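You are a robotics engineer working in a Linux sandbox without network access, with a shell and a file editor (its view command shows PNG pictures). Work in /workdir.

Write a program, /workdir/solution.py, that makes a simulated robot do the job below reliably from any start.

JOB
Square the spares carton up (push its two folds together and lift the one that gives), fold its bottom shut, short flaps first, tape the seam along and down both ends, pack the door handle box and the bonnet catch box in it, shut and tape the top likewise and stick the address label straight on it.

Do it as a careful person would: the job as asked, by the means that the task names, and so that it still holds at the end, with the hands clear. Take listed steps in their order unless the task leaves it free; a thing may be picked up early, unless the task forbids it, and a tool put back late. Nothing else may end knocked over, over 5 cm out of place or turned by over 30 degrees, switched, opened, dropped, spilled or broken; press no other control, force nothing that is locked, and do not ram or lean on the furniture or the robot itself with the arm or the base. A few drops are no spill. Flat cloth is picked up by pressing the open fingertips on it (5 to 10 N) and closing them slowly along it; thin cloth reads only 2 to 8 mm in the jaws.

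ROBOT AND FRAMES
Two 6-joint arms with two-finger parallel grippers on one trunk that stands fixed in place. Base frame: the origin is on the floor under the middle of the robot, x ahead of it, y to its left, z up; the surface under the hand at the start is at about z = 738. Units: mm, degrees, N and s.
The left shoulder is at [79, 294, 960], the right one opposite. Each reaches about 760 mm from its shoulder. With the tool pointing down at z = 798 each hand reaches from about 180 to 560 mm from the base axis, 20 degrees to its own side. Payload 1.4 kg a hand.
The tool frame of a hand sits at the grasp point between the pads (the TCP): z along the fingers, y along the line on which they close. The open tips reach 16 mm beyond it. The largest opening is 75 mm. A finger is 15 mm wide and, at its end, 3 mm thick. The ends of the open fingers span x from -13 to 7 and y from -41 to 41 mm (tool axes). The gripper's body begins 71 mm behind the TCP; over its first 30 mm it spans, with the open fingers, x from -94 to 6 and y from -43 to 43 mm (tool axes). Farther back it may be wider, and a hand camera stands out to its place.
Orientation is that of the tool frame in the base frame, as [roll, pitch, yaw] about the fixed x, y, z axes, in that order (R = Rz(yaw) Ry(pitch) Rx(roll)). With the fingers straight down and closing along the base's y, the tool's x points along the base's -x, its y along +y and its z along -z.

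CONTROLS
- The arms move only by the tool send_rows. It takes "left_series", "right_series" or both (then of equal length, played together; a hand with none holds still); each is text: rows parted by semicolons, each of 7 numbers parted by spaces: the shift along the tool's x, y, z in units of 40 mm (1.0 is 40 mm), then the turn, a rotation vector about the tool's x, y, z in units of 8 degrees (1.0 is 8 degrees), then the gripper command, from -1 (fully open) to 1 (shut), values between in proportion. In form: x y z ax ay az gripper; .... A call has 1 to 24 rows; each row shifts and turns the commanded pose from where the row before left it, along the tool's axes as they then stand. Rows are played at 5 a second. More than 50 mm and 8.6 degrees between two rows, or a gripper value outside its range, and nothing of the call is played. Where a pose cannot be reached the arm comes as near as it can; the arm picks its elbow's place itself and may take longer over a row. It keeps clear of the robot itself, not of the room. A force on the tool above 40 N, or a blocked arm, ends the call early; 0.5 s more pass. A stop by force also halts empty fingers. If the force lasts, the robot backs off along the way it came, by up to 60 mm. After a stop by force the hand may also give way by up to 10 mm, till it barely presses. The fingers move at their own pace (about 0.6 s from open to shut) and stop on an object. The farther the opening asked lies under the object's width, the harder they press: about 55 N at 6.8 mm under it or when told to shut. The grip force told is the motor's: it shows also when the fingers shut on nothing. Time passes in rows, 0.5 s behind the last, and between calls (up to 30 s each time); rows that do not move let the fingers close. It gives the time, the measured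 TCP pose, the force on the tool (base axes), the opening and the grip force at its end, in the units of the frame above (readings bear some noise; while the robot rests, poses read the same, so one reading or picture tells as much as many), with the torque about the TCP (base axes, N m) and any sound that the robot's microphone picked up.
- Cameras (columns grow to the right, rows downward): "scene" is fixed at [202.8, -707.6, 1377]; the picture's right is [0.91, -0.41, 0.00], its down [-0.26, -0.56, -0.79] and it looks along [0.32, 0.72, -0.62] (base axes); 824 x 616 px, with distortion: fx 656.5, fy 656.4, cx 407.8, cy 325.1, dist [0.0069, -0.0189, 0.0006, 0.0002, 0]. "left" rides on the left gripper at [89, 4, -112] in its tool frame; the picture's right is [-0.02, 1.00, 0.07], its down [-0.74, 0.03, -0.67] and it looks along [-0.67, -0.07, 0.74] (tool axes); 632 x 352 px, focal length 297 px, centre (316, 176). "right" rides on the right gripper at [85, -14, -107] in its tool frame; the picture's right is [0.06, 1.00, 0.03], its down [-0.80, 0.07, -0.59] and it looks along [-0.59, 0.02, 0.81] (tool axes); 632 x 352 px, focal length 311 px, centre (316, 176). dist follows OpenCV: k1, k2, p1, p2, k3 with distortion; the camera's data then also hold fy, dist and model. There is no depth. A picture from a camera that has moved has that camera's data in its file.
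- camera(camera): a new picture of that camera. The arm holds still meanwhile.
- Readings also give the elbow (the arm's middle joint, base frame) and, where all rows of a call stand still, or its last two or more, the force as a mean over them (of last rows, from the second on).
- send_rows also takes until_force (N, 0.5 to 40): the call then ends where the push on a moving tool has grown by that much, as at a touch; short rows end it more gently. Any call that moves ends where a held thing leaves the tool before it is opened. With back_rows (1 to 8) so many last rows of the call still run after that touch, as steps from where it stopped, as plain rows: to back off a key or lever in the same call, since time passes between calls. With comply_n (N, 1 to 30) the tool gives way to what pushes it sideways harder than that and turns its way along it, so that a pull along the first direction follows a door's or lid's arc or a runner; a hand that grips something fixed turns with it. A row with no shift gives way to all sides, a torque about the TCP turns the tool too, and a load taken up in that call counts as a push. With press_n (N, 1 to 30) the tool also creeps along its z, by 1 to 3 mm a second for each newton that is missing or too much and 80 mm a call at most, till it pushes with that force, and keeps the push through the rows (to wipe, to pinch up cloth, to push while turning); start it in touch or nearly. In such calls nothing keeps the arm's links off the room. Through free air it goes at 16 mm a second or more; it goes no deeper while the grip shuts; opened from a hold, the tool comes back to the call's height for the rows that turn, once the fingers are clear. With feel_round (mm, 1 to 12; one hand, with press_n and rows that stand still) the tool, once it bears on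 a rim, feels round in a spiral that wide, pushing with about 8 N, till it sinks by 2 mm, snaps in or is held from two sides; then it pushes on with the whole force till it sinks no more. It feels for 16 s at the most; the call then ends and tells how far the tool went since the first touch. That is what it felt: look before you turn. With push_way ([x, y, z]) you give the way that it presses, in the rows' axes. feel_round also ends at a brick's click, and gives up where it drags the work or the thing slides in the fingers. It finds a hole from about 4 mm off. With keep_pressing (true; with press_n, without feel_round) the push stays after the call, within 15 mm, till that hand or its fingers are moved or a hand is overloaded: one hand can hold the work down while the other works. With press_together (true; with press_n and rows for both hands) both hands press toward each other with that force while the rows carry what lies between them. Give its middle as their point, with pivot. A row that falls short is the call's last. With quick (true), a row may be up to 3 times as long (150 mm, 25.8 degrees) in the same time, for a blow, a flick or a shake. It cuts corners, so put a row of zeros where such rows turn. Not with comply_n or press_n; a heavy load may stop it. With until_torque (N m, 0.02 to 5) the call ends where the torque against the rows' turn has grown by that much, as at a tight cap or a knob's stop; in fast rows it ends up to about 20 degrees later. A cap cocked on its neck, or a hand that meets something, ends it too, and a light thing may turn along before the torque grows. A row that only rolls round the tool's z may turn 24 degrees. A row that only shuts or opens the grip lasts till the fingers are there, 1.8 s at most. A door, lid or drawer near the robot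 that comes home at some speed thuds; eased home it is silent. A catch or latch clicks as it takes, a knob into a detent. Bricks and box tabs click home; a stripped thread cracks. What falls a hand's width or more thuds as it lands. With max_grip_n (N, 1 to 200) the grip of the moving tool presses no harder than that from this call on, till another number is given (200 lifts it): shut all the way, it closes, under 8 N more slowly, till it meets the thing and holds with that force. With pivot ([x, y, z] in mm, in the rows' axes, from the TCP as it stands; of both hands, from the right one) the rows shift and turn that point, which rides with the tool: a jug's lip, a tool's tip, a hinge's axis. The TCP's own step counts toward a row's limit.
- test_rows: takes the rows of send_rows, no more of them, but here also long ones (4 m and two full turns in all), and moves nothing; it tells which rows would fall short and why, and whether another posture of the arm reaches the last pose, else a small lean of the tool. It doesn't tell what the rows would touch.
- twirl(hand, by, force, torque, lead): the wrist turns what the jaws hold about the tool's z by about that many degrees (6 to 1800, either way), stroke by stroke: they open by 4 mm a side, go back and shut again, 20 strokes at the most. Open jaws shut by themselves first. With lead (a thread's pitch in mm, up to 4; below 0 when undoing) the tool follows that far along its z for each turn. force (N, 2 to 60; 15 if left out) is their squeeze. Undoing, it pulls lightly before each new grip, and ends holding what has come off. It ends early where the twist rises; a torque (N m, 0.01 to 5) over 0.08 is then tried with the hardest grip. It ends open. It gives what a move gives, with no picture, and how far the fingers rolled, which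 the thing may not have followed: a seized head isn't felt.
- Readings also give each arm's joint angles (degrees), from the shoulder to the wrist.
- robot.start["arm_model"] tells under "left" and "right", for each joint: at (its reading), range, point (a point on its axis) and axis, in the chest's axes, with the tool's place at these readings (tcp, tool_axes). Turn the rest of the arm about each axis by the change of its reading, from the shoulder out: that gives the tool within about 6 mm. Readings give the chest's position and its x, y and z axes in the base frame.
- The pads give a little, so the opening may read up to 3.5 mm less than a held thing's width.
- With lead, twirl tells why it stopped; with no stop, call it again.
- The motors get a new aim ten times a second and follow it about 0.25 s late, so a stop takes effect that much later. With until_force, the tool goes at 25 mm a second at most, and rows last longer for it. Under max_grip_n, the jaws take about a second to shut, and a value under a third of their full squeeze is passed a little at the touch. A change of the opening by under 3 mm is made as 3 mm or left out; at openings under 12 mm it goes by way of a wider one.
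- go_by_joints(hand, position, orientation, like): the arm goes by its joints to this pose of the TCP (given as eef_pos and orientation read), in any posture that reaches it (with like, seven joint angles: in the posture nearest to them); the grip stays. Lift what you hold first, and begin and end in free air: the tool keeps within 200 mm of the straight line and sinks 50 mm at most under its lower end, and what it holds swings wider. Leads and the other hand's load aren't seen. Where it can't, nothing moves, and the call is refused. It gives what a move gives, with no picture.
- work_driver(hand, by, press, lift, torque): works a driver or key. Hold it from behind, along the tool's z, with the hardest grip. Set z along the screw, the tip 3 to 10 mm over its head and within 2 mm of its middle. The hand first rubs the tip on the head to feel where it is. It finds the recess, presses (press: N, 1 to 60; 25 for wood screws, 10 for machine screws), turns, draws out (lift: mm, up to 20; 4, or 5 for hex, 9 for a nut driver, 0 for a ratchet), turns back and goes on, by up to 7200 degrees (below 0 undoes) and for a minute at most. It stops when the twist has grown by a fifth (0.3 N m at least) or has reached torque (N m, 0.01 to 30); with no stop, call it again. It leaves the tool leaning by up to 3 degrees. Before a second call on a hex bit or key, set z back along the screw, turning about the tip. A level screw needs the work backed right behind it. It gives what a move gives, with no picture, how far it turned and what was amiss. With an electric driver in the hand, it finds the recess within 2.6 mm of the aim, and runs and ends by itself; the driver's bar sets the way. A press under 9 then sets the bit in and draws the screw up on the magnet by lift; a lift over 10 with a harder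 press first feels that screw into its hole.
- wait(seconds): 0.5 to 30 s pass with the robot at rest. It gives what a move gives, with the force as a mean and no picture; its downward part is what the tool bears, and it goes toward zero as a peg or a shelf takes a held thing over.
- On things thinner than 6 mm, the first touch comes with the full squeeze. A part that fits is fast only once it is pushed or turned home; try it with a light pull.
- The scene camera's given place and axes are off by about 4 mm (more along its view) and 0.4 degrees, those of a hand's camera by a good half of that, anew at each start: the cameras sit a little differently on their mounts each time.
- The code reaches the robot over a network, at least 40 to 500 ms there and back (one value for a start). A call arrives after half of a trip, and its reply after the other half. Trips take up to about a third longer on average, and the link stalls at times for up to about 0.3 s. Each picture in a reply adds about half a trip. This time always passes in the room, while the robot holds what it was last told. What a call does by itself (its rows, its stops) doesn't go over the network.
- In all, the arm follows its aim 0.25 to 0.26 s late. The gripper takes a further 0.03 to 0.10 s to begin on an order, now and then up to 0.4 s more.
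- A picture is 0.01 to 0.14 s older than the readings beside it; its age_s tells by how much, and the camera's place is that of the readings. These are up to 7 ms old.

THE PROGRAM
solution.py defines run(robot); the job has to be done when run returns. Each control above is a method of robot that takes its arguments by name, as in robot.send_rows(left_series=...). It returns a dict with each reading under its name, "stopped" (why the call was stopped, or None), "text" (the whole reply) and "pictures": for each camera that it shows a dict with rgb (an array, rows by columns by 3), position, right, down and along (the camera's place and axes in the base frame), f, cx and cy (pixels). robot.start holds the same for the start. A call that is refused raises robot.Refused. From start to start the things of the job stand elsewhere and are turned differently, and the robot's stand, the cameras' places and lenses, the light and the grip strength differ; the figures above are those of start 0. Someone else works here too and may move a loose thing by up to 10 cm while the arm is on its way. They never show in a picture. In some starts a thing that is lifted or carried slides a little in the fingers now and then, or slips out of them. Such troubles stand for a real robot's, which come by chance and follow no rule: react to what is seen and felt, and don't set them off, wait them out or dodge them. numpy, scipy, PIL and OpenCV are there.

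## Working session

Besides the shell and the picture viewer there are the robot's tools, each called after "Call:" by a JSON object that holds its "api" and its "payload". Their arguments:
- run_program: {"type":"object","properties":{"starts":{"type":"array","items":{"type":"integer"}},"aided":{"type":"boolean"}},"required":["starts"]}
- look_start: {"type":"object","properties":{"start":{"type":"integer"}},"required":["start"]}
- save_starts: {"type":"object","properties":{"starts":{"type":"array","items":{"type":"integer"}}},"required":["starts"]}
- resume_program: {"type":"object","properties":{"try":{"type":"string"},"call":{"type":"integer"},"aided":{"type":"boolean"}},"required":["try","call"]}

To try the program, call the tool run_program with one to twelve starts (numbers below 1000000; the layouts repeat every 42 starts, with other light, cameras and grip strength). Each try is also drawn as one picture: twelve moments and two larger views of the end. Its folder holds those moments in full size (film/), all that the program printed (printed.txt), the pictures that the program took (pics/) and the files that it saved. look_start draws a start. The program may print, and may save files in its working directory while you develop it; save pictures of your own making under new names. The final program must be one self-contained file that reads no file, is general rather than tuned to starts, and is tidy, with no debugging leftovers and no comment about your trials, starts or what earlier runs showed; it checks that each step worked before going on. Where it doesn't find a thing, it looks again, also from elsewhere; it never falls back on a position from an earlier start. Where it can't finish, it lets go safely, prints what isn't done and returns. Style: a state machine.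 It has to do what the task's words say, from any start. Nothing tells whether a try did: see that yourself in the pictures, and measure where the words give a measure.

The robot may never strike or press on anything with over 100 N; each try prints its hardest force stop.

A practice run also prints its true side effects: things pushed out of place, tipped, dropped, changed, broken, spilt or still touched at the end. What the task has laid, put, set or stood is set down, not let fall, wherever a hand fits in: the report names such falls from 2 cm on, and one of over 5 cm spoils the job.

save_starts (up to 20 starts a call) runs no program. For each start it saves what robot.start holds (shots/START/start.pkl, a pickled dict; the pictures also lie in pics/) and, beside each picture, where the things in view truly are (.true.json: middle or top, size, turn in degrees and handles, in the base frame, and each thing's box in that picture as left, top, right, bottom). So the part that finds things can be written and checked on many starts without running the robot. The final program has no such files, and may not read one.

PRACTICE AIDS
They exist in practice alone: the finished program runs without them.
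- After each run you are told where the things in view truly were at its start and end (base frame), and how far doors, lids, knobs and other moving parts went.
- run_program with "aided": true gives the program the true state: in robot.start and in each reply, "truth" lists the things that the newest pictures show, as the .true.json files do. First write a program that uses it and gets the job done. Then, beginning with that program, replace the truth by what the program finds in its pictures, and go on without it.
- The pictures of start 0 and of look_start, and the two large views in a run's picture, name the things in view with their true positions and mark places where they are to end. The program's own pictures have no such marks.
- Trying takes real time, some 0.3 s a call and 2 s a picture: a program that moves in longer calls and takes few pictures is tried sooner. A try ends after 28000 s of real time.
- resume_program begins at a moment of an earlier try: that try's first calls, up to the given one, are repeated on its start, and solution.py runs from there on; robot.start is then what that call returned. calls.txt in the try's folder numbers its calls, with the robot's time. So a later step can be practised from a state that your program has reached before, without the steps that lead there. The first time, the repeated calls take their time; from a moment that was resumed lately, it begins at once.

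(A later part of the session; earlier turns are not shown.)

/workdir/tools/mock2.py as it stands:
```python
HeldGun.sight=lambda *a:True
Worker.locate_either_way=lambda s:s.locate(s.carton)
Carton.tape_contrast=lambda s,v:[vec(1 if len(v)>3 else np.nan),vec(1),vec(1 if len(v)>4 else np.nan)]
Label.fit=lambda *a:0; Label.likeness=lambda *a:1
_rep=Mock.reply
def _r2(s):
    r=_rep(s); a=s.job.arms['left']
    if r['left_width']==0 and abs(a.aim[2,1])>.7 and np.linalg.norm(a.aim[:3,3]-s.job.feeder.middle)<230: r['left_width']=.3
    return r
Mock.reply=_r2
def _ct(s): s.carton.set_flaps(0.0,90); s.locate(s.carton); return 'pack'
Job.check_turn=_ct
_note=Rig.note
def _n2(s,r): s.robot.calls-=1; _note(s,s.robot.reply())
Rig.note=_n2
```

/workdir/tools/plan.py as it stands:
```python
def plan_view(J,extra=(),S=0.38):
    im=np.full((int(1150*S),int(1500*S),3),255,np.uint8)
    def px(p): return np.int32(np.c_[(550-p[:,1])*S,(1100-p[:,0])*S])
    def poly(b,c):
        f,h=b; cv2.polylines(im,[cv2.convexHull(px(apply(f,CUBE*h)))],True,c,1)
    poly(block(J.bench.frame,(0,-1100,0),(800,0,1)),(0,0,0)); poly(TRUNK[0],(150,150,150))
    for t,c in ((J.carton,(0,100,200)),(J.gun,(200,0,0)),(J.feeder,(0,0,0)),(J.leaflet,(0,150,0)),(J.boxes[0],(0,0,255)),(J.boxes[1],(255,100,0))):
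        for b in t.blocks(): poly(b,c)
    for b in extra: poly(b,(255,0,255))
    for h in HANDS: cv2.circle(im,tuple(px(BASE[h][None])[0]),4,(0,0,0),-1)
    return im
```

Call:
{"api": "run_program", "payload": {"starts": [35,37,39,40,41,1,2,4,10,12], "aided": true}}

```text
start 35: the program ran to its end; ended at 2044 s after 1027 calls; force stops 0; side effects: none; picture: runs/077_start35/film.png
truly, at the start (base frame, mm): spares carton middle [370.0, -164.0, 736.0], turned -93.0 degrees; door handle box middle [392.0, 69.0, 753.0], turned 153.0 degrees; spares carton inside top [325.0, -161.0, 812.0], turned -93.0 degrees; bonnet catch box middle [337.0, 173.0, 754.0], turned 166.0 degrees; address label middle [580.0, 85.0, 809.0], turned -92.0 degrees; spares carton left wall middle [371.0, -134.0, 742.0], turned to 2.0 degrees (shut 90.0, open 0.0); spares carton front bottom flap middle [281.0, -158.0, 736.0], turned to 0.0 degrees (shut 90.0, open 0.0); spares carton left bottom flap middle [287.0, -128.0, 742.0], turned to 0.0 degrees (shut 90.0, open 0.0); spares carton back wall middle [360.0, -313.0, 745.0], turned to 178.0 degrees (shut 90.0, open 0.0); spares carton back bottom flap middle [272.0, -308.0, 745.0], turned to 0.0 degrees (shut 90.0, open 0.0); spares carton left top flap middle [456.0, -139.0, 742.0], turned to 0.0 degrees (shut 90.0, open 0.0); spares carton front top flap middle [458.0, -169.0, 736.0], turned to 0.0 degrees (shut 90.0, open 0.0); spares carton right wall middle [359.0, -344.0, 738.0], turned to 2.0 degrees (shut 90.0, open 0.0); spares carton back top flap middle [449.0, -319.0, 745.0], turned to 0.0 degrees (shut 90.0, open 0.0); spares carton right bottom flap middle [274.0, -338.0, 738.0], turned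 to -0.0 degrees (shut 90.0, open 0.0); spares carton right top flap middle [443.0, -348.0, 738.0], turned to -0.0 degrees (shut 90.0, open 0.0)
truly, at the end (base frame, mm): spares carton middle [476.0, -39.0, 786.0], turned -44.0 degrees; address label middle [449.0, -70.0, 839.0], turned -134.0 degrees; spares carton back top flap middle [400.0, -126.0, 837.0], turned to 90.2 degrees (shut 90.0, open 0.0); spares carton back wall middle [373.0, -153.0, 786.0], turned to 92.5 degrees (shut 90.0, open 0.0); spares carton right top flap middle [473.0, -145.0, 833.0], turned to 90.0 degrees (shut 90.0, open 0.0); spares carton left top flap middle [377.0, -47.0, 833.0], turned to 90.0 degrees (shut 90.0, open 0.0); spares carton left wall middle [348.0, -21.0, 786.0], turned to 87.5 degrees (shut 90.0, open 0.0); spares carton front top flap middle [450.0, -66.0, 837.0], turned to 90.3 degrees (shut 90.0, open 0.0); spares carton back bottom flap middle [400.0, -126.0, 736.0], turned to 90.0 degrees (shut 90.0, open 0.0); spares carton right wall middle [501.0, -171.0, 786.0], turned to 87.5 degrees (shut 90.0, open 0.0)
truly, parts that move: spares carton left wall turns from 90 (shut) to 0 (open) degrees: 2 at the start, 2 to 135 on the way, 87.5 at the end; spares carton front bottom flap turns from 90 (shut) to 0 (open) degrees: 0 at the start, -13.3 to 90.3 on the way, 90 at the end; spares carton left bottom flap turns from 90 (shut) to 0 (open) degrees: 0 at the start, -15.2 to 149.4 on the way, 89.7 at the end; spares carton back wall turns from 90 (shut) to 0 (open) degrees: 178 at the start, 45 to 178 on the way, 92.5 at the end; spares carton back bottom flap turns from 90 (shut) to 0 (open) degrees: 0 at the start, -20.9 to 90.3 on the way, 90 at the end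; spares carton left top flap turns from 90 (shut) to 0 (open) degrees: 0 at the start, -15.7 to 148.7 on the way, 90 at the end; spares carton front top flap turns from 90 (shut) to 0 (open) degrees: 0 at the start, -19.5 to 90.3 on the way, 90.3 at the end; spares carton right wall turns from 90 (shut) to 0 (open) degrees: 2 at the start, 2 to 135 on the way, 87.5 at the end

start 37: the program ran to its end; ended at 918 s after 495 calls; force stops 0; side effects: none; picture: runs/077_start37/film.png
truly, at the start (base frame, mm): spares carton middle [394.0, -71.0, 737.0], turned -96.0 degrees; door handle box middle [381.0, 189.0, 753.0], turned 134.0 degrees; spares carton inside top [349.0, -66.0, 814.0], turned -96.0 degrees; bonnet catch box middle [317.0, 99.0, 754.0], turned -169.0 degrees; address label middle [521.0, 107.0, 811.0], turned -103.0 degrees; spares carton front bottom flap middle [305.0, -61.0, 737.0], turned to 0.0 degrees (shut 90.0, open 0.0); spares carton left bottom flap middle [312.0, -32.0, 744.0], turned to 0.0 degrees (shut 90.0, open 0.0); spares carton back bottom flap middle [289.0, -210.0, 746.0], turned to 0.0 degrees (shut 90.0, open 0.0); spares carton left wall middle [397.0, -41.0, 744.0], turned to 2.0 degrees (shut 90.0, open 0.0); spares carton back wall middle [377.0, -220.0, 746.0], turned to 178.0 degrees (shut 90.0, open 0.0); spares carton right bottom flap middle [290.0, -241.0, 740.0], turned to -0.0 degrees (shut 90.0, open 0.0); spares carton right wall middle [374.0, -250.0, 740.0], turned to 2.0 degrees (shut 90.0, open 0.0); spares carton left top flap middle [481.0, -50.0, 744.0], turned to 0.0 degrees (shut 90.0, open 0.0); spares carton front top flap middle [482.0, -81.0, 737.0], turned to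 0.0 degrees (shut 90.0, open 0.0); spares carton back top flap middle [466.0, -230.0, 746.0], turned to 0.0 degrees (shut 90.0, open 0.0); spares carton right top flap middle [459.0, -259.0, 740.0], turned to -0.0 degrees (shut 90.0, open 0.0)
truly, at the end (base frame, mm): spares carton middle [487.0, -47.0, 788.0], turned -53.0 degrees; door handle box middle [381.0, 189.0, 753.0], turned 134.0 degrees; spares carton inside top [426.0, -93.0, 743.0], turned -53.0 degrees; bonnet catch box middle [313.0, 109.0, 754.0], turned -168.0 degrees; address label middle [521.0, 107.0, 811.0], turned -103.0 degrees; spares carton back top flap middle [368.0, -143.0, 877.0], turned to 0.5 degrees (shut 90.0, open 0.0); spares carton left top flap middle [365.0, -13.0, 873.0], turned to 5.7 degrees (shut 90.0, open 0.0); spares carton front top flap middle [487.0, -48.0, 877.0], turned to 0.9 degrees (shut 90.0, open 0.0); spares carton right top flap middle [492.0, -181.0, 873.0], turned to -0.0 degrees (shut 90.0, open 0.0); spares carton back wall middle [367.0, -143.0, 788.0], turned to 91.9 degrees (shut 90.0, open 0.0); spares carton left wall middle [363.0, -10.0, 788.0], turned to 88.1 degrees (shut 90.0, open 0.0); spares carton right wall middle [492.0, -181.0, 788.0], turned to 88.1 degrees (shut 90.0, open 0.0); spares carton left bottom flap middle [387.0, -40.0, 741.0], turned to 90.0 degrees (shut 90.0, open 0.0); spares carton back bottom flap middle [398.0, -120.0, 738.0], turned to 90.3 degrees (shut 90.0, open 0.0); spares carton right bottom flap middle [468.0, -151.0, 741.0], turned to 90.0 degrees (shut 90.0, open 0.0); spares carton front bottom flap middle [457.0, -70.0, 738.0], turned to 90.2 degrees (shut 90.0, open 0.0)
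truly, parts that move: spares carton front bottom flap turns from 90 (shut) to 0 (open) degrees: 0 at the start, -14.3 to 90.3 on the way, 90.2 at the end; spares carton left bottom flap turns from 90 (shut) to 0 (open) degrees: 0 at the start, -15.6 to 148.8 on the way, 90 at the end; spares carton back bottom flap turns from 90 (shut) to 0 (open) degrees: 0 at the start, -20.1 to 90.3 on the way, 90.3 at the end; spares carton left wall turns from 90 (shut) to 0 (open) degrees: 2 at the start, 2 to 135 on the way, 88.1 at the end; spares carton back wall turns from 90 (shut) to 0 (open) degrees: 178 at the start, 45 to 178 on the way, 91.9 at the end; spares carton right bottom flap turns from 90 (shut) to 0 (open) degrees: -0 at the start, -0.2 to 144.6 on the way, 90 at the end; spares carton right wall turns from 90 (shut) to 0 (open) degrees: 2 at the start, 2 to 135 on the way, 88.1 at the end; spares carton left top flap turns from 90 (shut) to 0 (open) degrees: 0 at the start, 0 to 16.8 on the way, 5.7 at the end

start 39: the program ran to its end; ended at 2033 s after 997 calls; force stops 0; side effects: none; picture: runs/077_start39/film.png
truly, at the start (base frame, mm): spares carton middle [478.0, -73.0, 746.0], turned -153.0 degrees; door handle box middle [545.0, 137.0, 761.0], turned 102.0 degrees; spares carton inside top [458.0, -34.0, 823.0], turned -153.0 degrees; bonnet catch box middle [678.0, 88.0, 762.0], turned -180.0 degrees; address label middle [708.0, -50.0, 819.0], turned -126.0 degrees; spares carton back wall middle [344.0, -141.0, 755.0], turned to 178.0 degrees (shut 90.0, open 0.0); spares carton back bottom flap middle [304.0, -61.0, 755.0], turned to 0.0 degrees (shut 90.0, open 0.0); spares carton right bottom flap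 middle [279.0, -78.0, 749.0], turned to -0.0 degrees (shut 90.0, open 0.0); spares carton back top flap middle [384.0, -220.0, 755.0], turned to 0.0 degrees (shut 90.0, open 0.0); spares carton left bottom flap middle [467.0, 16.0, 753.0], turned to 0.0 degrees (shut 90.0, open 0.0); spares carton front bottom flap middle [438.0, 6.0, 746.0], turned to 0.0 degrees (shut 90.0, open 0.0); spares carton left wall middle [505.0, -60.0, 753.0], turned to 2.0 degrees (shut 90.0, open 0.0); spares carton front top flap middle [518.0, -153.0, 746.0], turned to 0.0 degrees (shut 90.0, open 0.0); spares carton left top flap middle [543.0, -136.0, 753.0], turned to 0.0 degrees (shut 90.0, open 0.0); blue tape gun middle [306.0, -498.0, 773.0], turned -21.0 degrees
truly, at the end (base frame, mm): spares carton middle [478.0, -44.0, 797.0], turned -45.0 degrees; address label middle [445.0, -75.0, 850.0], turned -136.0 degrees; spares carton back top flap middle [401.0, -130.0, 847.0], turned to 90.2 degrees (shut 90.0, open 0.0); spares carton back wall middle [374.0, -156.0, 797.0], turned to 92.5 degrees (shut 90.0, open 0.0); blue tape gun middle [321.0, -507.0, 773.0], turned -19.0 degrees; spares carton right top flap middle [473.0, -150.0, 844.0], turned to 89.9 degrees (shut 90.0, open 0.0); spares carton left top flap middle [379.0, -50.0, 843.0], turned to 90.1 degrees (shut 90.0, open 0.0); spares carton left wall middle [351.0, -24.0, 797.0], turned to 87.5 degrees (shut 90.0, open 0.0); spares carton front top flap middle [451.0, -71.0, 847.0], turned to 89.8 degrees (shut 90.0, open 0.0); spares carton right wall middle [501.0, -176.0, 797.0], turned to 87.5 degrees (shut 90.0, open 0.0)
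truly, parts that move: spares carton back wall turns from 90 (shut) to 0 (open) degrees: 178 at the start, 45 to 178 on the way, 92.5 at the end; spares carton back bottom flap turns from 90 (shut) to 0 (open) degrees: 0 at the start, -18.4 to 90.3 on the way, 90 at the end; spares carton right bottom flap turns from 90 (shut) to 0 (open) degrees: -0 at the start, -0.5 to 143.7 on the way, 89.7 at the end; spares carton back top flap turns from 90 (shut) to 0 (open) degrees: 0 at the start, -8.5 to 90.3 on the way, 90.2 at the end; spares carton left bottom flap turns from 90 (shut) to 0 (open) degrees: 0 at the start, -15.1 to 148.8 on the way, 89.7 at the end; spares carton front bottom flap turns from 90 (shut) to 0 (open) degrees: 0 at the start, -15.5 to 90.3 on the way, 90 at the end; spares carton left wall turns from 90 (shut) to 0 (open) degrees: 2 at the start, 2 to 135 on the way, 87.5 at the end; spares carton front top flap turns from 90 (shut) to 0 (open) degrees: 0 at the start, -19.5 to 90.3 on the way, 89.8 at the end

start 40: the program ran to its end; ended at 1020 s after 500 calls; force stops 0; side effects: none; picture: runs/077_start40/film.png
truly, at the start (base frame, mm): spares carton middle [492.0, -204.0, 741.0], turned -76.0 degrees; door handle box middle [453.0, -4.0, 756.0], turned -89.0 degrees; spares carton inside top [449.0, -215.0, 817.0], turned -76.0 degrees; bonnet catch box middle [418.0, 168.0, 757.0], turned -55.0 degrees; address label middle [612.0, 80.0, 814.0], turned -84.0 degrees; spares carton left bottom flap middle [402.0, -196.0, 747.0], turned to 0.0 degrees (shut 90.0, open 0.0); spares carton front bottom flap middle [406.0, -226.0, 741.0], turned to 0.0 degrees (shut 90.0, open 0.0); spares carton left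 wall middle [485.0, -175.0, 747.0], turned to 2.0 degrees (shut 90.0, open 0.0); spares carton back bottom flap middle [442.0, -371.0, 750.0], turned to 0.0 degrees (shut 90.0, open 0.0); spares carton right bottom flap middle [453.0, -400.0, 743.0], turned to -0.0 degrees (shut 90.0, open 0.0); spares carton back wall middle [528.0, -350.0, 750.0], turned to 178.0 degrees (shut 90.0, open 0.0); spares carton left top flap middle [567.0, -155.0, 747.0], turned to 0.0 degrees (shut 90.0, open 0.0); spares carton front top flap middle [578.0, -183.0, 741.0], turned to 0.0 degrees (shut 90.0, open 0.0); spares carton right wall middle [536.0, -379.0, 743.0], turned to 2.0 degrees (shut 90.0, open 0.0); label feeder middle [638.0, 83.0, 776.0], turned -84.0 degrees; spares carton back top flap middle [615.0, -329.0, 750.0], turned to 0.0 degrees (shut 90.0, open 0.0)
truly, at the end (base frame, mm): spares carton middle [495.0, -29.0, 791.0], turned -58.0 degrees; door handle box middle [348.0, 100.0, 756.0], turned -81.0 degrees; spares carton inside top [430.0, -70.0, 747.0], turned -58.0 degrees; bonnet catch box middle [418.0, 168.0, 757.0], turned -55.0 degrees; address label middle [612.0, 80.0, 814.0], turned -84.0 degrees; spares carton back top flap middle [369.0, -116.0, 880.0], turned to 0.4 degrees (shut 90.0, open 0.0); spares carton left top flap middle [375.0, 18.0, 876.0], turned to 0.0 degrees (shut 90.0, open 0.0); spares carton right top flap middle [489.0, -163.0, 876.0], turned to -0.0 degrees (shut 90.0, open 0.0); spares carton front top flap middle [495.0, -29.0, 880.0], turned to 0.9 degrees (shut 90.0, open 0.0); spares carton back wall middle [369.0, -116.0, 791.0], turned to 92.5 degrees (shut 90.0, open 0.0); spares carton left wall middle [375.0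, 18.0, 791.0], turned to 87.5 degrees (shut 90.0, open 0.0); spares carton right wall middle [489.0, -163.0, 791.0], turned to 87.5 degrees (shut 90.0, open 0.0); spares carton left bottom flap middle [397.0, -14.0, 745.0], turned to 90.0 degrees (shut 90.0, open 0.0); spares carton back bottom flap middle [401.0, -96.0, 741.0], turned to 90.3 degrees (shut 90.0, open 0.0); spares carton right bottom flap middle [468.0, -131.0, 745.0], turned to 90.0 degrees (shut 90.0, open 0.0); spares carton front bottom flap middle [463.0, -49.0, 741.0], turned to 90.2 degrees (shut 90.0, open 0.0)
truly, parts that move: spares carton left bottom flap turns from 90 (shut) to 0 (open) degrees: 0 at the start, -15.6 to 148.4 on the way, 90 at the end; spares carton front bottom flap turns from 90 (shut) to 0 (open) degrees: 0 at the start, -14 to 90.3 on the way, 90.2 at the end; spares carton left wall turns from 90 (shut) to 0 (open) degrees: 2 at the start, 2 to 135 on the way, 87.5 at the end; spares carton back bottom flap turns from 90 (shut) to 0 (open) degrees: 0 at the start, -18.6 to 90.3 on the way, 90.3 at the end; spares carton right bottom flap turns from 90 (shut) to 0 (open) degrees: -0 at the start, -0.3 to 144.2 on the way, 90 at the end; spares carton back wall turns from 90 (shut) to 0 (open) degrees: 178 at the start, 45 to 178 on the way, 92.5 at the end; spares carton left top flap turns from 90 (shut) to 0 (open) degrees: 0 at the start, 0 to 0 on the way, 0 at the end; spares carton front top flap turns from 90 (shut) to 0 (open) degrees: 0 at the start, -1.4 to 2.6 on the way, 0.9 at the end

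start 41: the program ran to its end; ended at 2052 s after 976 calls; force stops 0; side effects: none; picture: runs/077_start41/film.png
truly, at the start (base frame, mm): spares carton middle [376.0, -118.0, 733.0], turned -97.0 degrees; door handle box middle [449.0, 54.0, 749.0], turned -47.0 degrees; spares carton inside top [332.0, -112.0, 810.0], turned -97.0 degrees; bonnet catch box middle [501.0, 201.0, 750.0], turned 159.0 degrees; address label middle [656.0, 40.0, 806.0], turned -142.0 degrees; spares carton left bottom flap middle [295.0, -77.0, 739.0], turned to 0.0 degrees (shut 90.0, open 0.0); spares carton front bottom flap middle [288.0, -106.0, 733.0], turned to 0.0 degrees (shut 90.0, open 0.0); spares carton left wall middle [380.0, -88.0, 739.0], turned to 2.0 degrees (shut 90.0, open 0.0); spares carton back bottom flap middle [268.0, -255.0, 742.0], turned to 0.0 degrees (shut 90.0, open 0.0); spares carton back wall middle [357.0, -266.0, 742.0], turned to 178.0 degrees (shut 90.0, open 0.0); spares carton left top flap middle [464.0, -99.0, 739.0], turned to 0.0 degrees (shut 90.0, open 0.0); spares carton front top flap middle [464.0, -129.0, 733.0], turned to 0.0 degrees (shut 90.0, open 0.0); spares carton back top flap middle [445.0, -278.0, 742.0], turned to 0.0 degrees (shut 90.0, open 0.0); label feeder middle [672.0, 20.0, 769.0], turned -142.0 degrees
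truly, at the end (base frame, mm): spares carton middle [477.0, -41.0, 784.0], turned -46.0 degrees; address label middle [440.0, -69.0, 836.0], turned -135.0 degrees; spares carton back top flap middle [399.0, -126.0, 834.0], turned to 90.2 degrees (shut 90.0, open 0.0); spares carton back wall middle [371.0, -153.0, 784.0], turned to 92.5 degrees (shut 90.0, open 0.0); blue tape gun middle [164.0, -503.0, 760.0], turned -34.0 degrees; spares carton right top flap middle [471.0, -147.0, 830.0], turned to 89.9 degrees (shut 90.0, open 0.0); spares carton left top flap middle [377.0, -47.0, 830.0], turned to 89.9 degrees (shut 90.0, open 0.0); spares carton front top flap middle [449.0, -68.0, 834.0], turned to 90.1 degrees (shut 90.0, open 0.0); spares carton left wall middle [349.0, -21.0, 784.0], turned to 87.5 degrees (shut 90.0, open 0.0); spares carton right wall middle [499.0, -174.0, 784.0], turned to 87.5 degrees (shut 90.0, open 0.0)
truly, parts that move: spares carton left bottom flap turns from 90 (shut) to 0 (open) degrees: 0 at the start, -15.9 to 148.5 on the way, 89.7 at the end; spares carton front bottom flap turns from 90 (shut) to 0 (open) degrees: 0 at the start, -14.5 to 90.3 on the way, 90 at the end; spares carton left wall turns from 90 (shut) to 0 (open) degrees: 2 at the start, 2 to 135 on the way, 87.5 at the end; spares carton back bottom flap turns from 90 (shut) to 0 (open) degrees: 0 at the start, -18.6 to 90.3 on the way, 90 at the end; spares carton back wall turns from 90 (shut) to 0 (open) degrees: 178 at the start, 45 to 178 on the way, 92.5 at the end; spares carton left top flap turns from 90 (shut) to 0 (open) degrees: 0 at the start, -15.6 to 136.8 on the way, 89.9 at the end; spares carton front top flap turns from 90 (shut) to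 0 (open) degrees: 0 at the start, -18.7 to 90.3 on the way, 90.1 at the end; spares carton back top flap turns from 90 (shut) to 0 (open) degrees: 0 at the start, -9.3 to 90.3 on the way, 90.2 at the end

start 1: the program ran to its end; ended at 1054 s after 546 calls; force stops 0; side effects: none; picture: runs/077_start1/film.png
truly, at the start (base frame, mm): spares carton middle [415.0, -253.0, 740.0], turned -87.0 degrees; door handle box middle [530.0, -107.0, 757.0], turned -27.0 degrees; spares carton inside top [370.0, -255.0, 817.0], turned -87.0 degrees; bonnet catch box middle [306.0, -69.0, 758.0], turned 122.0 degrees; address label middle [583.0, 36.0, 813.0], turned -76.0 degrees; spares carton left bottom flap middle [328.0, -227.0, 746.0], turned to 0.0 degrees (shut 90.0, open 0.0); spares carton front bottom flap middle [326.0, -258.0, 740.0], turned to 0.0 degrees (shut 90.0, open 0.0); spares carton left wall middle [413.0, -223.0, 746.0], turned to 2.0 degrees (shut 90.0, open 0.0); spares carton back bottom flap middle [335.0, -407.0, 749.0], turned to 0.0 degrees (shut 90.0, open 0.0); spares carton back wall middle [423.0, -402.0, 749.0], turned to 178.0 degrees (shut 90.0, open 0.0); spares carton left top flap middle [498.0, -218.0, 746.0], turned to 0.0 degrees (shut 90.0, open 0.0); spares carton front top flap middle [503.0, -248.0, 740.0], turned to 0.0 degrees (shut 90.0, open 0.0); spares carton back top flap middle [512.0, -397.0, 749.0], turned to 0.0 degrees (shut 90.0, open 0.0)
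truly, at the end (base frame, mm): spares carton middle [387.0, -132.0, 865.0], turned -56.0 degrees; door handle box middle [433.0, 79.0, 757.0], turned -19.0 degrees; spares carton inside top [451.0, -90.0, 909.0], turned -56.0 degrees; bonnet catch box middle [312.0, 61.0, 758.0], turned 121.0 degrees; address label middle [583.0, 36.0, 813.0], turned -76.0 degrees; spares carton left bottom flap middle [414.0, -35.0, 911.0], turned to 90.0 degrees (shut 90.0, open 0.0); spares carton front bottom flap middle [419.0, -111.0, 915.0], turned to 90.2 degrees (shut 90.0, open 0.0); spares carton left wall middle [394.0, -3.0, 865.0], turned to 87.9 degrees (shut 90.0, open 0.0); spares carton back bottom flap middle [486.0, -73.0, 915.0], turned to 90.3 degrees (shut 90.0, open 0.0); spares carton right bottom flap middle [492.0, -148.0, 911.0], turned to 90.0 degrees (shut 90.0, open 0.0); spares carton right wall middle [512.0, -181.0, 865.0], turned to 87.9 degrees (shut 90.0, open 0.0); spares carton back wall middle [518.0, -52.0, 865.0], turned to 92.1 degrees (shut 90.0, open 0.0); spares carton left top flap middle [394.0, -3.0, 780.0], turned to 0.0 degrees (shut 90.0, open 0.0); spares carton front top flap middle [388.0, -132.0, 776.0], turned to 0.9 degrees (shut 90.0, open 0.0); spares carton back top flap middle [518.0, -52.0, 776.0], turned to 0.7 degrees (shut 90.0, open 0.0); label feeder middle [608.0, 42.0, 776.0], turned -76.0 degrees
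truly, parts that move: spares carton left bottom flap turns from 90 (shut) to 0 (open) degrees: 0 at the start, -15.6 to 148.9 on the way, 90 at the end; spares carton front bottom flap turns from 90 (shut) to 0 (open) degrees: 0 at the start, -14.5 to 90.3 on the way, 90.2 at the end; spares carton left wall turns from 90 (shut) to 0 (open) degrees: 2 at the start, 2 to 135 on the way, 87.9 at the end; spares carton back bottom flap turns from 90 (shut) to 0 (open) degrees: 0 at the start, -18.5 to 90.3 on the way, 90.3 at the end; spares carton back wall turns from 90 (shut) to 0 (open) degrees: 178 at the start, 45 to 178 on the way, 92.1 at the end; spares carton left top flap turns from 90 (shut) to 0 (open) degrees: 0 at the start, 0 to 0 on the way, 0 at the end; spares carton front top flap turns from 90 (shut) to 0 (open) degrees: 0 at the start, -1.9 to 2.6 on the way, 0.9 at the end; spares carton back top flap turns from 90 (shut) to 0 (open) degrees: 0 at the start, -0.3 to 2.4 on the way, 0.7 at the end

start 2: the program ran to its end; ended at 1929 s after 923 calls; force stops 0; side effects: none; picture: runs/077_start2/film.png
truly, at the start (base frame, mm): door handle box middle [420.0, 116.0, 763.0], turned -123.0 degrees; spares carton inside top [448.0, -109.0, 824.0], turned -116.0 degrees; bonnet catch box middle [358.0, 243.0, 764.0], turned -147.0 degrees; address label middle [522.0, 197.0, 820.0], turned -101.0 degrees; spares carton back bottom flap middle [342.0, -225.0, 756.0], turned to 0.0 degrees (shut 90.0, open 0.0); spares carton front bottom flap middle [408.0, -90.0, 747.0], turned to 0.0 degrees (shut 90.0, open 0.0); spares carton left bottom flap middle [425.0, -65.0, 753.0], turned to 0.0 degrees (shut 90.0, open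 0.0); spares carton right bottom flap middle [333.0, -254.0, 750.0], turned to -0.0 degrees (shut 90.0, open 0.0); spares carton back wall middle [422.0, -264.0, 756.0], turned to 178.0 degrees (shut 90.0, open 0.0); spares carton left wall middle [501.0, -102.0, 753.0], turned to 2.0 degrees (shut 90.0, open 0.0); spares carton right wall middle [409.0, -291.0, 750.0], turned to 2.0 degrees (shut 90.0, open 0.0); spares carton back top flap middle [502.0, -303.0, 756.0], turned to 0.0 degrees (shut 90.0, open 0.0); spares carton left top flap middle [577.0, -139.0, 753.0], turned to 0.0 degrees (shut 90.0, open 0.0); spares carton front top flap middle [568.0, -168.0, 747.0], turned to 0.0 degrees (shut 90.0, open 0.0); label feeder middle [548.0, 192.0, 783.0], turned -101.0 degrees; spares carton right top flap middle [485.0, -328.0, 750.0], turned to -0.0 degrees (shut 90.0, open 0.0)
truly, at the end (base frame, mm): spares carton middle [460.0, -40.0, 798.0], turned -45.0 degrees; address label middle [434.0, -75.0, 851.0], turned -134.0 degrees; spares carton back top flap middle [383.0, -126.0, 848.0], turned to 90.2 degrees (shut 90.0, open 0.0); spares carton back wall middle [356.0, -153.0, 798.0], turned to 92.5 degrees (shut 90.0, open 0.0); spares carton right top flap middle [455.0, -146.0, 844.0], turned to 90.0 degrees (shut 90.0, open 0.0); spares carton left top flap middle [360.0, -47.0, 844.0], turned to 91.0 degrees (shut 90.0, open 0.0); spares carton front top flap middle [433.0, -67.0, 848.0], turned to 90.3 degrees (shut 90.0, open 0.0); spares carton left wall middle [332.0, -21.0, 798.0], turned to 87.5 degrees (shut 90.0, open 0.0); spares carton back bottom flap middle [383.0, -126.0, 747.0], turned to 90.0 degrees (shut 90.0, open 0.0);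 spares carton right wall middle [483.0, -172.0, 798.0], turned to 87.5 degrees (shut 90.0, open 0.0)
truly, parts that move: spares carton back bottom flap turns from 90 (shut) to 0 (open) degrees: 0 at the start, -15.8 to 90.3 on the way, 90 at the end; spares carton front bottom flap turns from 90 (shut) to 0 (open) degrees: 0 at the start, -17 to 90.3 on the way, 90 at the end; spares carton left bottom flap turns from 90 (shut) to 0 (open) degrees: 0 at the start, -14.9 to 149.9 on the way, 89.7 at the end; spares carton right bottom flap turns from 90 (shut) to 0 (open) degrees: -0 at the start, -0 to 144.8 on the way, 89.7 at the end; spares carton back wall turns from 90 (shut) to 0 (open) degrees: 178 at the start, 45 to 178 on the way, 92.5 at the end; spares carton left wall turns from 90 (shut) to 0 (open) degrees: 2 at the start, 2 to 135 on the way, 87.5 at the end; spares carton right wall turns from 90 (shut) to 0 (open) degrees: 2 at the start, 2 to 135 on the way, 87.5 at the end; spares carton back top flap turns from 90 (shut) to 0 (open) degrees: 0 at the start, -9.9 to 90.4 on the way, 90.2 at the end

start 4: the program ran to its end; ended at 1252 s after 593 calls; force stops 0; side effects: none; picture: runs/077_start4/film.png
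truly, at the start (base frame, mm): spares carton middle [392.0, -265.0, 735.0], turned -12.0 degrees; door handle box middle [471.0, -19.0, 752.0], turned -176.0 degrees; spares carton inside top [383.0, -308.0, 812.0], turned -12.0 degrees; bonnet catch box middle [599.0, 89.0, 753.0], turned -165.0 degrees; address label middle [611.0, -66.0, 809.0], turned -96.0 degrees; spares carton left bottom flap middle [344.0, -341.0, 742.0], turned to 0.0 degrees (shut 90.0, open 0.0); spares carton left wall middle [363.0, -258.0, 742.0], turned to 2.0 degrees (shut 90.0, open 0.0); spares carton front bottom flap middle [373.0, -351.0, 735.0], turned to 0.0 degrees (shut 90.0, open 0.0); spares carton left top flap middle [381.0, -175.0, 742.0], turned to 0.0 degrees (shut 90.0, open 0.0); spares carton front top flap middle [411.0, -178.0, 735.0], turned to 0.0 degrees (shut 90.0, open 0.0); spares carton back bottom flap middle [519.0, -384.0, 744.0], turned to 0.0 degrees (shut 90.0, open 0.0); spares carton back wall middle [539.0, -297.0, 744.0], turned to 178.0 degrees (shut 90.0, open 0.0); spares carton back top flap middle [558.0, -210.0, 744.0], turned to 0.0 degrees (shut 90.0, open 0.0); spares carton right bottom flap middle [550.0, -387.0, 738.0], turned to -0.0 degrees (shut 90.0, open 0.0); blue tape gun middle [438.0, -623.0, 762.0], turned 24.0 degrees; label feeder middle [637.0, -68.0, 771.0], turned -96.0 degrees
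truly, at the end (base frame, mm): spares carton middle [505.0, -93.0, 786.0], turned -66.0 degrees; door handle box middle [449.0, 57.0, 752.0], turned 179.0 degrees; spares carton inside top [434.0, -124.0, 741.0], turned -66.0 degrees; bonnet catch box middle [599.0, 89.0, 753.0], turned -165.0 degrees; address label middle [611.0, -66.0, 809.0], turned -96.0 degrees; spares carton back top flap middle [367.0, -161.0, 875.0], turned to 0.6 degrees (shut 90.0, open 0.0); spares carton left top flap middle [393.0, -30.0, 871.0], turned to 1.0 degrees (shut 90.0, open 0.0); spares carton right top flap middle [479.0, -225.0, 871.0], turned to 0.0 degrees (shut 90.0, open 0.0); spares carton front top flap middle [504.0, -93.0, 875.0], turned to 1.2 degrees (shut 90.0, open 0.0); spares carton back wall middle [367.0, -161.0, 786.0], turned to 92.6 degrees (shut 90.0, open 0.0); spares carton left wall middle [393.0, -29.0, 786.0], turned to 87.4 degrees (shut 90.0, open 0.0); spares carton right wall middle [479.0, -225.0, 786.0], turned to 87.4 degrees (shut 90.0, open 0.0); spares carton back bottom flap middle [402.0, -145.0, 735.0], turned to 90.3 degrees (shut 90.0, open 0.0); spares carton left bottom flap middle [410.0, -63.0, 739.0], turned to 90.0 degrees (shut 90.0, open 0.0); spares carton right bottom flap middle [462.0, -190.0, 739.0], turned to 90.0 degrees (shut 90.0, open 0.0); spares carton front bottom flap middle [470.0, -108.0, 735.0], turned to 90.2 degrees (shut 90.0, open 0.0)
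truly, parts that move: spares carton left bottom flap turns from 90 (shut) to 0 (open) degrees: 0 at the start, -16 to 148.2 on the way, 90 at the end; spares carton left wall turns from 90 (shut) to 0 (open) degrees: 2 at the start, 2 to 135 on the way, 87.4 at the end; spares carton front bottom flap turns from 90 (shut) to 0 (open) degrees: 0 at the start, -13.7 to 90.3 on the way, 90.2 at the end; spares carton left top flap turns from 90 (shut) to 0 (open) degrees: 0 at the start, 0 to 1.1 on the way, 1 at the end; spares carton front top flap turns from 90 (shut) to 0 (open) degrees: 0 at the start, 0 to 3.9 on the way, 1.2 at the end; spares carton back bottom flap turns from 90 (shut) to 0 (open) degrees: 0 at the start, -17.7 to 90.3 on the way, 90.3 at the end; spares carton back wall turns from 90 (shut) to 0 (open) degrees: 178 at the start, 45 to 178 on the way, 92.6 at the end; spares carton back top flap turns from 90 (shut) to 0 (open) degrees: 0 at the start, 0 to 1.9 on the way, 0.6 at the end

start 10: the program ran to its end; ended at 1159 s after 577 calls; force stops 0; side effects: none; picture: runs/077_start10/film.png
truly, at the start (base frame, mm): door handle box middle [561.0, 186.0, 766.0], turned 98.0 degrees; spares carton inside top [402.0, -194.0, 825.0], turned 111.0 degrees; bonnet catch box middle [414.0, 97.0, 767.0], turned -43.0 degrees; address label middle [650.0, -15.0, 822.0], turned -113.0 degrees; spares carton right bottom flap middle [377.0, -11.0, 751.0], turned to -0.0 degrees (shut 90.0, open 0.0); spares carton left top flap middle [292.0, -268.0, 755.0], turned to 0.0 degrees (shut 90.0, open 0.0); spares carton right wall middle [297.0, -41.0, 751.0], turned to 2.0 degrees (shut 90.0, open 0.0); spares carton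 back bottom flap middle [391.0, -38.0, 758.0], turned to 0.0 degrees (shut 90.0, open 0.0); spares carton left wall middle [371.0, -238.0, 755.0], turned to 2.0 degrees (shut 90.0, open 0.0); spares carton front top flap middle [278.0, -241.0, 749.0], turned to 0.0 degrees (shut 90.0, open 0.0); spares carton back wall middle [308.0, -70.0, 758.0], turned to 178.0 degrees (shut 90.0, open 0.0); spares carton left bottom flap middle [451.0, -208.0, 755.0], turned to 0.0 degrees (shut 90.0, open 0.0); spares carton front bottom flap middle [444.0, -179.0, 749.0], turned to 0.0 degrees (shut 90.0, open 0.0); spares carton back top flap middle [225.0, -101.0, 758.0], turned to 0.0 degrees (shut 90.0, open 0.0); leaflet middle [522.0, -457.0, 879.0], turned -153.0 degrees; blue tape gun middle [124.0, -514.0, 776.0], turned -16.0 degrees
truly, at the end (base frame, mm): spares carton middle [490.0, -21.0, 799.0], turned -56.0 degrees; door handle box middle [565.0, 192.0, 766.0], turned 100.0 degrees; spares carton inside top [426.0, -63.0, 755.0], turned -56.0 degrees; bonnet catch box middle [644.0, 116.0, 767.0], turned -23.0 degrees; address label middle [650.0, -15.0, 822.0], turned -113.0 degrees; spares carton left top flap middle [369.0, 22.0, 884.0], turned to 1.2 degrees (shut 90.0, open 0.0); spares carton back top flap middle [366.0, -111.0, 888.0], turned to 0.0 degrees (shut 90.0, open 0.0); spares carton front top flap middle [490.0, -21.0, 888.0], turned to 0.5 degrees (shut 90.0, open 0.0); spares carton right top flap middle [487.0, -155.0, 884.0], turned to -0.1 degrees (shut 90.0, open 0.0); spares carton left wall middle [369.0, 23.0, 799.0], turned to 87.4 degrees (shut 90.0, open 0.0); spares carton back wall middle [366.0, -111.0, 799.0], turned to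 92.6 degrees (shut 90.0, open 0.0); spares carton right wall middle [487.0, -155.0, 799.0], turned to 87.4 degrees (shut 90.0, open 0.0); spares carton left bottom flap middle [391.0, -8.0, 752.0], turned to 90.0 degrees (shut 90.0, open 0.0); spares carton back bottom flap middle [398.0, -90.0, 749.0], turned to 90.3 degrees (shut 90.0, open 0.0); spares carton front bottom flap middle [458.0, -42.0, 749.0], turned to 90.2 degrees (shut 90.0, open 0.0); spares carton right bottom flap middle [465.0, -124.0, 752.0], turned to 90.0 degrees (shut 90.0, open 0.0)
truly, parts that move: spares carton right bottom flap turns from 90 (shut) to 0 (open) degrees: -0 at the start, -0.3 to 145.2 on the way, 90 at the end; spares carton left top flap turns from 90 (shut) to 0 (open) degrees: 0 at the start, 0 to 3 on the way, 1.2 at the end; spares carton right wall turns from 90 (shut) to 0 (open) degrees: 2 at the start, 2 to 92.2 on the way, 87.4 at the end; spares carton back bottom flap turns from 90 (shut) to 0 (open) degrees: 0 at the start, -14.6 to 90.3 on the way, 90.3 at the end; spares carton left wall turns from 90 (shut) to 0 (open) degrees: 2 at the start, 2 to 135 on the way, 87.4 at the end; spares carton front top flap turns from 90 (shut) to 0 (open) degrees: 0 at the start, -2.4 to 1.8 on the way, 0.5 at the end; spares carton back wall turns from 90 (shut) to 0 (open) degrees: 178 at the start, 45 to 178 on the way, 92.6 at the end; spares carton left bottom flap turns from 90 (shut) to 0 (open) degrees: 0 at the start, -16.2 to 149 on the way, 90 at the end

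start 12: the program ran to its end; ended at 1003 s after 568 calls; force stops 0; side effects: none; picture: runs/077_start12/film.png
truly, at the start (base frame, mm): spares carton middle [335.0, -171.0, 744.0], turned -123.0 degrees; door handle box middle [697.0, 36.0, 762.0], turned -107.0 degrees; spares carton inside top [298.0, -147.0, 821.0], turned -123.0 degrees; bonnet catch box middle [459.0, 1.0, 763.0], turned 107.0 degrees; address label middle [679.0, -119.0, 818.0], turned -146.0 degrees; spares carton left wall middle [352.0, -146.0, 751.0], turned to 2.0 degrees (shut 90.0, open 0.0); spares carton left top flap middle [423.0, -193.0, 751.0], turned to 0.0 degrees (shut 90.0, open 0.0); spares carton front top flap middle [410.0, -220.0, 744.0], turned to 0.0 degrees (shut 90.0, open 0.0); spares carton back wall middle [253.0, -296.0, 753.0], turned to 178.0 degrees (shut 90.0, open 0.0); spares carton left bottom flap middle [281.0, -99.0, 751.0], turned to 0.0 degrees (shut 90.0, open 0.0); spares carton front bottom flap middle [261.0, -122.0, 744.0], turned to 0.0 degrees (shut 90.0, open 0.0); spares carton back top flap middle [327.0, -345.0, 753.0], turned to 0.0 degrees (shut 90.0, open 0.0); spares carton back bottom flap middle [179.0, -247.0, 753.0], turned to 0.0 degrees (shut 90.0, open 0.0); spares carton right top flap middle [307.0, -368.0, 747.0], turned to -0.0 degrees (shut 90.0, open 0.0); blue tape gun middle [188.0, -523.0, 771.0], turned -12.0 degrees; label feeder middle [693.0, -141.0, 780.0], turned -146.0 degrees
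truly, at the end (base frame, mm): spares carton middle [506.0, -35.0, 795.0], turned -63.0 degrees; door handle box middle [697.0, 36.0, 762.0], turned -107.0 degrees; spares carton inside top [438.0, -70.0, 750.0], turned -63.0 degrees; bonnet catch box middle [542.0, 105.0, 763.0], turned 96.0 degrees; address label middle [679.0, -119.0, 818.0], turned -146.0 degrees; spares carton back top flap middle [372.0, -110.0, 884.0], turned to 0.6 degrees (shut 90.0, open 0.0); spares carton left top flap middle [391.0, 22.0, 880.0], turned to 1.0 degrees (shut 90.0, open 0.0); spares carton right top flap middle [487.0, -168.0, 880.0], turned to -0.1 degrees (shut 90.0, open 0.0); spares carton front top flap middle [506.0, -35.0, 884.0], turned to 0.9 degrees (shut 90.0, open 0.0); spares carton back wall middle [372.0, -110.0, 795.0], turned to 92.5 degrees (shut 90.0, open 0.0); spares carton left wall middle [391.0, 23.0, 795.0], turned to 87.5 degrees (shut 90.0, open 0.0); spares carton right wall middle [487.0, -168.0, 795.0], turned to 87.5 degrees (shut 90.0, open 0.0); spares carton back bottom flap middle [406.0, -93.0, 744.0], turned to 90.3 degrees (shut 90.0, open 0.0); spares carton left bottom flap middle [409.0, -10.0, 748.0], turned to 90.0 degrees (shut 90.0, open 0.0); spares carton right bottom flap middle [468.0, -135.0, 748.0], turned to 90.0 degrees (shut 90.0, open 0.0); spares carton front bottom flap middle [472.0, -52.0, 744.0], turned to 90.3 degrees (shut 90.0, open 0.0)
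truly, parts that move: spares carton left wall turns from 90 (shut) to 0 (open) degrees: 2 at the start, 2 to 135 on the way, 87.5 at the end; spares carton left top flap turns from 90 (shut) to 0 (open) degrees: 0 at the start, 0 to 1 on the way, 1 at the end; spares carton front top flap turns from 90 (shut) to 0 (open) degrees: 0 at the start, -1.8 to 3.6 on the way, 0.9 at the end; spares carton back wall turns from 90 (shut) to 0 (open) degrees: 178 at the start, 45 to 178 on the way, 92.5 at the end; spares carton left bottom flap turns from 90 (shut) to 0 (open) degrees: 0 at the start, -15 to 149.6 on the way, 90 at the end; spares carton front bottom flap turns from 90 (shut) to 0 (open) degrees: 0 at the start, -15 to 90.3 on the way, 90.3 at the end; spares carton back top flap turns from 90 (shut) to 0 (open) degrees: 0 at the start, -1.1 to 2.5 on the way, 0.6 at the end; spares carton back bottom flap turns from 90 (shut) to 0 (open) degrees: 0 at the start, -16.6 to 90.3 on the way, 90.3 at the end
```

```bash
cd /workdir; N=12 python3 s.py 077 | cut -c1-220
```

```text
== 077_start1 13:check_turn t1042 snaps 902
  tape #93 [19. 14. 13. 13. 17.] top min 53 nan 0 [23. 21. 22. 22. 21.]
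  [13:check_turn t1042] CRASH TypeError("'NoneType' object is not iterable") _st:2872 step:2764 check_turn:2543
  [13:check_turn t1042] peak MB 486
== 077_start10 16:check_turn t1146 snaps 1018
  [10:take_gun t817] see tape g #92 (167 -536 126) err [ 47 -21 0] -38.1 0.69
  [10:take_gun t817] see tape g #93 (167 -536 126) err [ 47 -21 0] -38.1 -0.18 NOT FOUND
  [10:take_gun t817] take_gun: the tape gun is no longer where it was
  tape #105 [14. 18. 16. 19. 21.] top min 70 nan 0 [39. 30. 33. 32. 36.]
  [16:check_turn t1146] CRASH TypeError("'NoneType' object is not iterable") _st:2872 step:2764 check_turn:2543
  [16:check_turn t1146] peak MB 414
== 077_start12 15:check_turn t992 snaps 879
  [4:square t266] square: the fold did not give
  tape #99 [ 98. 100. 98. 99. 67.] top min 44 nan 0 [44. 41. 34. 29. 22.]
  [15:check_turn t992] CRASH TypeError("'NoneType' object is not iterable") _st:2872 step:2764 check_turn:2543
  [15:check_turn t992] peak MB 396
== 077_start2 31:clear t1916 snaps 870 1696
  tape #89 [16. 13. 10. 12. 11.] top min 57 nan 0 [27. 23. 20. 18. 18.]
  [13:check_turn t1003] see carton #95 (480 -52 -66) err [-1 2 -1] -0.5 skew 93/88 rblf 0/90 0/90 0/90 0/90 0.91
  tape #140 [16. 14. 16. 18. 18.] top min 59 nan 0 [21. 21. 20. 18. 18.]
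  label #145 at [ 1. 33.] yaw 1.6 like 0.88
  The carton is packed, taped and labelled.
  [31:clear t1916] peak MB 418
== 077_start35 38:clear t2034 snaps 1006 1819
  [9:tape t742] ! 760.3 heard: thud
  [9:tape t742] tape: stopped in row 11 (right hand): the held thing left the tool; the commanded pose is now the measured one
  [10:recover t762] see tape g #84 (447 -500 61) err [-92 125 0] -8.1 -0.08 NOT FOUND lie 180
  [10:recover t762] see tape g #84 (536 -610 84) err [-3 15 0] 14.8 0.26 lie 90
  [10:recover t762] see tape g #84 (535 -612 82) err [-3 14 0] 13.5 0.36 lie -90
  [10:recover t762] see tape g #86 (532 -616 69) err [-7 9 0] 0.4 -0.20 NOT FOUND lie 180
  [10:recover t762] see tape g #86 (547 -618 79) err [8 7 0] 10.2 0.28 lie 90
  [10:recover t762] see tape g #86 (536 -620 81) err [-2 5 0] 11.8 0.41 lie -90
  [10:recover t762] see tape g #88 (532 -616 70) err [-6 9 0] 0.6 -0.18 NOT FOUND lie 180
  [10:recover t762] see tape g #88 (544 -625 80) err [5 0 0] 11.2 0.49 lie 90
  [10:recover t762] see tape g #88 (538 -622 80) err [-1 3 0] 11.0 0.40 lie -90
  [11:fetch_gun t811] see tape g #92 (532 -615 70) err [-7 10 0] 1.3 0.72
== 077_start37 12:check_turn t906 snaps 809
  [2:lay_out t205] see tape g #48 (426 -508 71) err [0 9 1] 1.9 -0.03 NOT FOUND
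  [2:lay_out t205] see tape g #50 (426 -508 71) err [0 9 1] 1.9 0.13 NOT FOUND
  tape #93 [14. 13. 14. 9. 10.] top min 20 nan 0 [19. 16. 16. 15. 15.]
  [12:check_turn t906] CRASH TypeError("'NoneType' object is not iterable") _st:2872 step:2764 check_turn:2543
  [12:check_turn t906] peak MB 399
== 077_start39 32:clear t2023 snaps 930 1809
  tape #98 [14. 13. 14. 17. 20.] top min 58 nan 0 [22. 24. 20. 20. 20.]
  [14:check_turn t1062] see carton #104 (472 -43 -55) err [-1 1 0] -0.9 skew 93/87 rblf 0/90 0/90 0/90 0/90 0.97
  [20:pack t1278] ! 1318.0 the right forearm leant on something, up to 5 N
  [20:pack t1278] ! 1319.2 the right forearm leant on something, up to 5 N
  [20:pack t1278] ! 1324.4 the right forearm leant on something, up to 5 N
  tape #151 [14. 18. 22. 30. 27.] top min 64 nan 0 [23. 19. 16. 15. 16.]
  label #156 at [-5. 32.] yaw -0.2 like 0.93
  [31:clear t1986] ! 2018.7 right hand out of reach, approached as far as the arm can: row 1 (row 1: the arm can't take that pose from this posture; short by 0.0 mm and 
  The carton is packed, taped and labelled.
  [32:clear t2023] peak MB 502
== 077_start4 14:check_turn t1238 snaps 1084
  [2:lay_out t235] see tape g #49 (456 -608 27) err [ 6 10 0] 1.1 0.80
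  tape #106 [15. 15. 13. 20. 20.] top min 50 nan 0 [37. 32. 31. 31. 30.]
  [13:turn t1158] see carton #109 (398 -145 -55) err [-1 0 0] -0.7 skew 88/87 rblf 114/90 114/90 114/90 75/90 0.97
  [14:check_turn t1238] CRASH TypeError("'NoneType' object is not iterable") _st:2872 step:2764 check_turn:2543
  [14:check_turn t1238] peak MB 426
== 077_start40 13:check_turn t1006 snaps 878
  tape #87 [ 8. 11. 10. 10. 16.] top min 42 nan 0 [20. 11. 11. 12. 13.]
  [13:check_turn t1006] CRASH TypeError("'NoneType' object is not iterable") _st:2872 step:2764 check_turn:2543
  [13:check_turn t1006] peak MB 400
== 077_start41 36:clear t2039 snaps 1007 1800
  [8:take_gun t720] take_gun: stopped in row 9 (right hand): the held thing left the tool; the commanded pose is now the measured one
  [9:recover t752] see tape g #77 (151 -597 -38) err [ 10 -14 0] -4.5 -0.40 NOT FOUND lie 180
  [9:recover t752] see tape g #77 (151 -597 -38) err [ 10 -14 0] -4.5 -0.26 NOT FOUND lie 90
  [9:recover t752] see tape g #77 (151 -597 -38) err [ 10 -14 0] -4.5 -0.25 NOT FOUND lie -90
  [9:recover t752] see tape g #79 (144 -584 -32) err [ 3 -1 0] 0.9 -0.19 NOT FOUND lie 180
  [9:recover t752] see tape g #79 (144 -584 -32) err [ 3 -1 0] 0.9 -0.12 NOT FOUND lie 90
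  [9:recover t752] see tape g #79 (144 -584 -32) err [ 3 -1 0] 0.9 -0.15 NOT FOUND lie -90
  [9:recover t752] see tape g #81 (144 -584 -32) err [3 0 0] 1.0 0.07 NOT FOUND lie 180
  [9:recover t752] see tape g #81 (144 -584 -32) err [3 0 0] 1.0 0.30 NOT FOUND lie 90
  [9:recover t752] see tape g #81 (144 -584 -32) err [3 0 0] 1.0 0.22 NOT FOUND lie -90
  [10:fetch_gun t805] see tape g #86 (152 -587 -33) err [10 -3 0] 0.6 0.85
  tape #98 [42. 41. 35. 39. 29.] top min 56 nan 0 [33. 26. 23. 21. 21.]
```

```bash
cd /workdir && for s in 2 35 39 41; do echo == $s; grep -A9 "check_turn t" runs/077_start$s/out.txt | cut -c1-150; done; grep -n "check_turn\|either_way" tools/mock.py; grep -c "stand_up t" runs/07[56]*/out.txt | tr '\n' ' '
```

```text
== 2
13 check_turn t1003 cpu99
  see carton #95 (438 -74 -66) err [-42 -20 -25] -0.4 skew 90/88 rblf 21/90 0/90 6/90 0/90 0.89
  see carton #95 (480 -52 -66) err [-1  2 -1] -0.5 skew 93/88 rblf 0/90 0/90 0/90 0/90 0.91
14 stand_up t1025 cpu107
  see carton #98 (369 -76 -84) err [0 3 2] -1.3 skew 93/92 rblf 0/-0 0/-4 0/1 0/0 0.94
  see carton #98 (415 -71 -83) err [47  8 26] -0.2 skew 89/92 rblf 0/-0 0/-4 0/1 0/0 0.95
15 pack t1064 cpu112
  see door h #99 (427 113 -123) err [0 2 0] -0.7  0.30
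16 arrange t1069 cpu112
  see carton #102 (349 -69 -49) err [-2  4  2] -0.8 skew 93/92 rblf 0/-0 -3/-4 3/1 0/0 0.95
== 35
18 check_turn t1135 cpu130
  see carton #115 (452 -88 -59) err [-39 -24 -23] -1.4 skew 91/88 rblf -9/90 0/90 -3/90 0/90 0.89
  see carton #115 (490 -65 -58) err [ 0 -1  0] -0.5 skew 92/88 rblf 0/90 0/90 0/90 0/90 0.95
19 stand_up t1157 cpu139
  see carton #118 (372 -72 -89) err [3 1 3] -0.9 skew 93/92 rblf 0/0 0/-4 3/2 -3/0 0.97
  see carton #118 (418 -69 -87) err [49  3 26] 0.9 skew 91/92 rblf 0/0 0/-4 0/2 0/0 0.97
20 pack t1195 cpu145
  see door h #119 (382 79 181) err [ 1 -1  0] -0.4  0.45
21 arrange t1200 cpu145
  see carton #122 (378 -108 -75) err [1 3 3] -1.3 skew 93/92 rblf -3/0 0/-4 3/2 -3/0 0.93
== 39
14 check_turn t1062 cpu105
  see carton #104 (437 -71 -54) err [-36 -26 -24] 0.9 skew 88/87 rblf 21/90 3/90 3/90 0/90 0.96
  see carton #104 (472 -43 -55) err [-1  1  0] -0.9 skew 93/87 rblf 0/90 0/90 0/90 0/90 0.97
15 stand_up t1082 cpu110
  see carton #107 (371 -70 -83) err [0 5 2] -1.4 skew 93/93 rblf 0/1 -3/-4 0/-1 0/1 0.93
  see carton #107 (419 -66 -82) err [49  8 26] -0.2 skew 89/93 rblf 0/1 0/-4 0/-1 0/1 0.96
16 pack t1124 cpu115
  see door h #108 (539 158 104) err [ 2 -1  0] -1.2  0.40
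  see door h #109 (541 157 104) err [ 4 -3  0] -0.7  0.45
  see door h #109 (540 157 104) err [ 3 -2  0] -0.8  0.43
== 41
16 check_turn t1132 cpu118
  see carton #104 (421 -74 -54) err [-35 -23 -23] 1.0 skew 87/88 rblf 18/90 9/90 -9/90 0/90 0.97
  see carton #104 (455 -51 -55) err [-1  0  0] -0.6 skew 91/88 rblf 0/90 0/90 0/90 0/90 0.98
17 stand_up t1152 cpu123
  see carton #107 (360 -93 -84) err [0 2 2] -1.0 skew 93/92 rblf 0/0 -3/-4 3/1 0/1 0.97
  see carton #107 (407 -89 -83) err [47  6 25] -0.1 skew 89/92 rblf 0/0 0/-4 0/1 0/1 0.96
18 pack t1194 cpu130
  see door h #108 (463 78 -41) err [-2 -1  0] -1.0  0.47
  see door h #109 (464 75 -41) err [ 0 -4  0] -0.7  0.46
  see door h #109 (463 76 -41) err [-2 -2  0] -1.0  0.46
runs/075_start11/out.txt:1 runs/075_start14/out.txt:1 runs/075_start16/out.txt:0 runs/075_start17/out.txt:1 runs/075_start18/out.txt:2 runs/075_start19/out.txt:1 runs/075_start20/out.txt:2 runs/075_start7/out.txt:1 runs/075_start8/out.txt:2 runs/075_start9/out.txt:1 runs/076_start23/out.txt:1 runs/076_start25/out.txt:2 runs/076_start26/out.txt:1 runs/076_start27/out.txt:1 runs/076_start28/out.txt:1 runs/076_start29/out.txt:1 runs/076_start30/out.txt:1 runs/076_start31/out.txt:1 runs/076_start32/out.txt:1 runs/076_start34/out.txt:1 
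```

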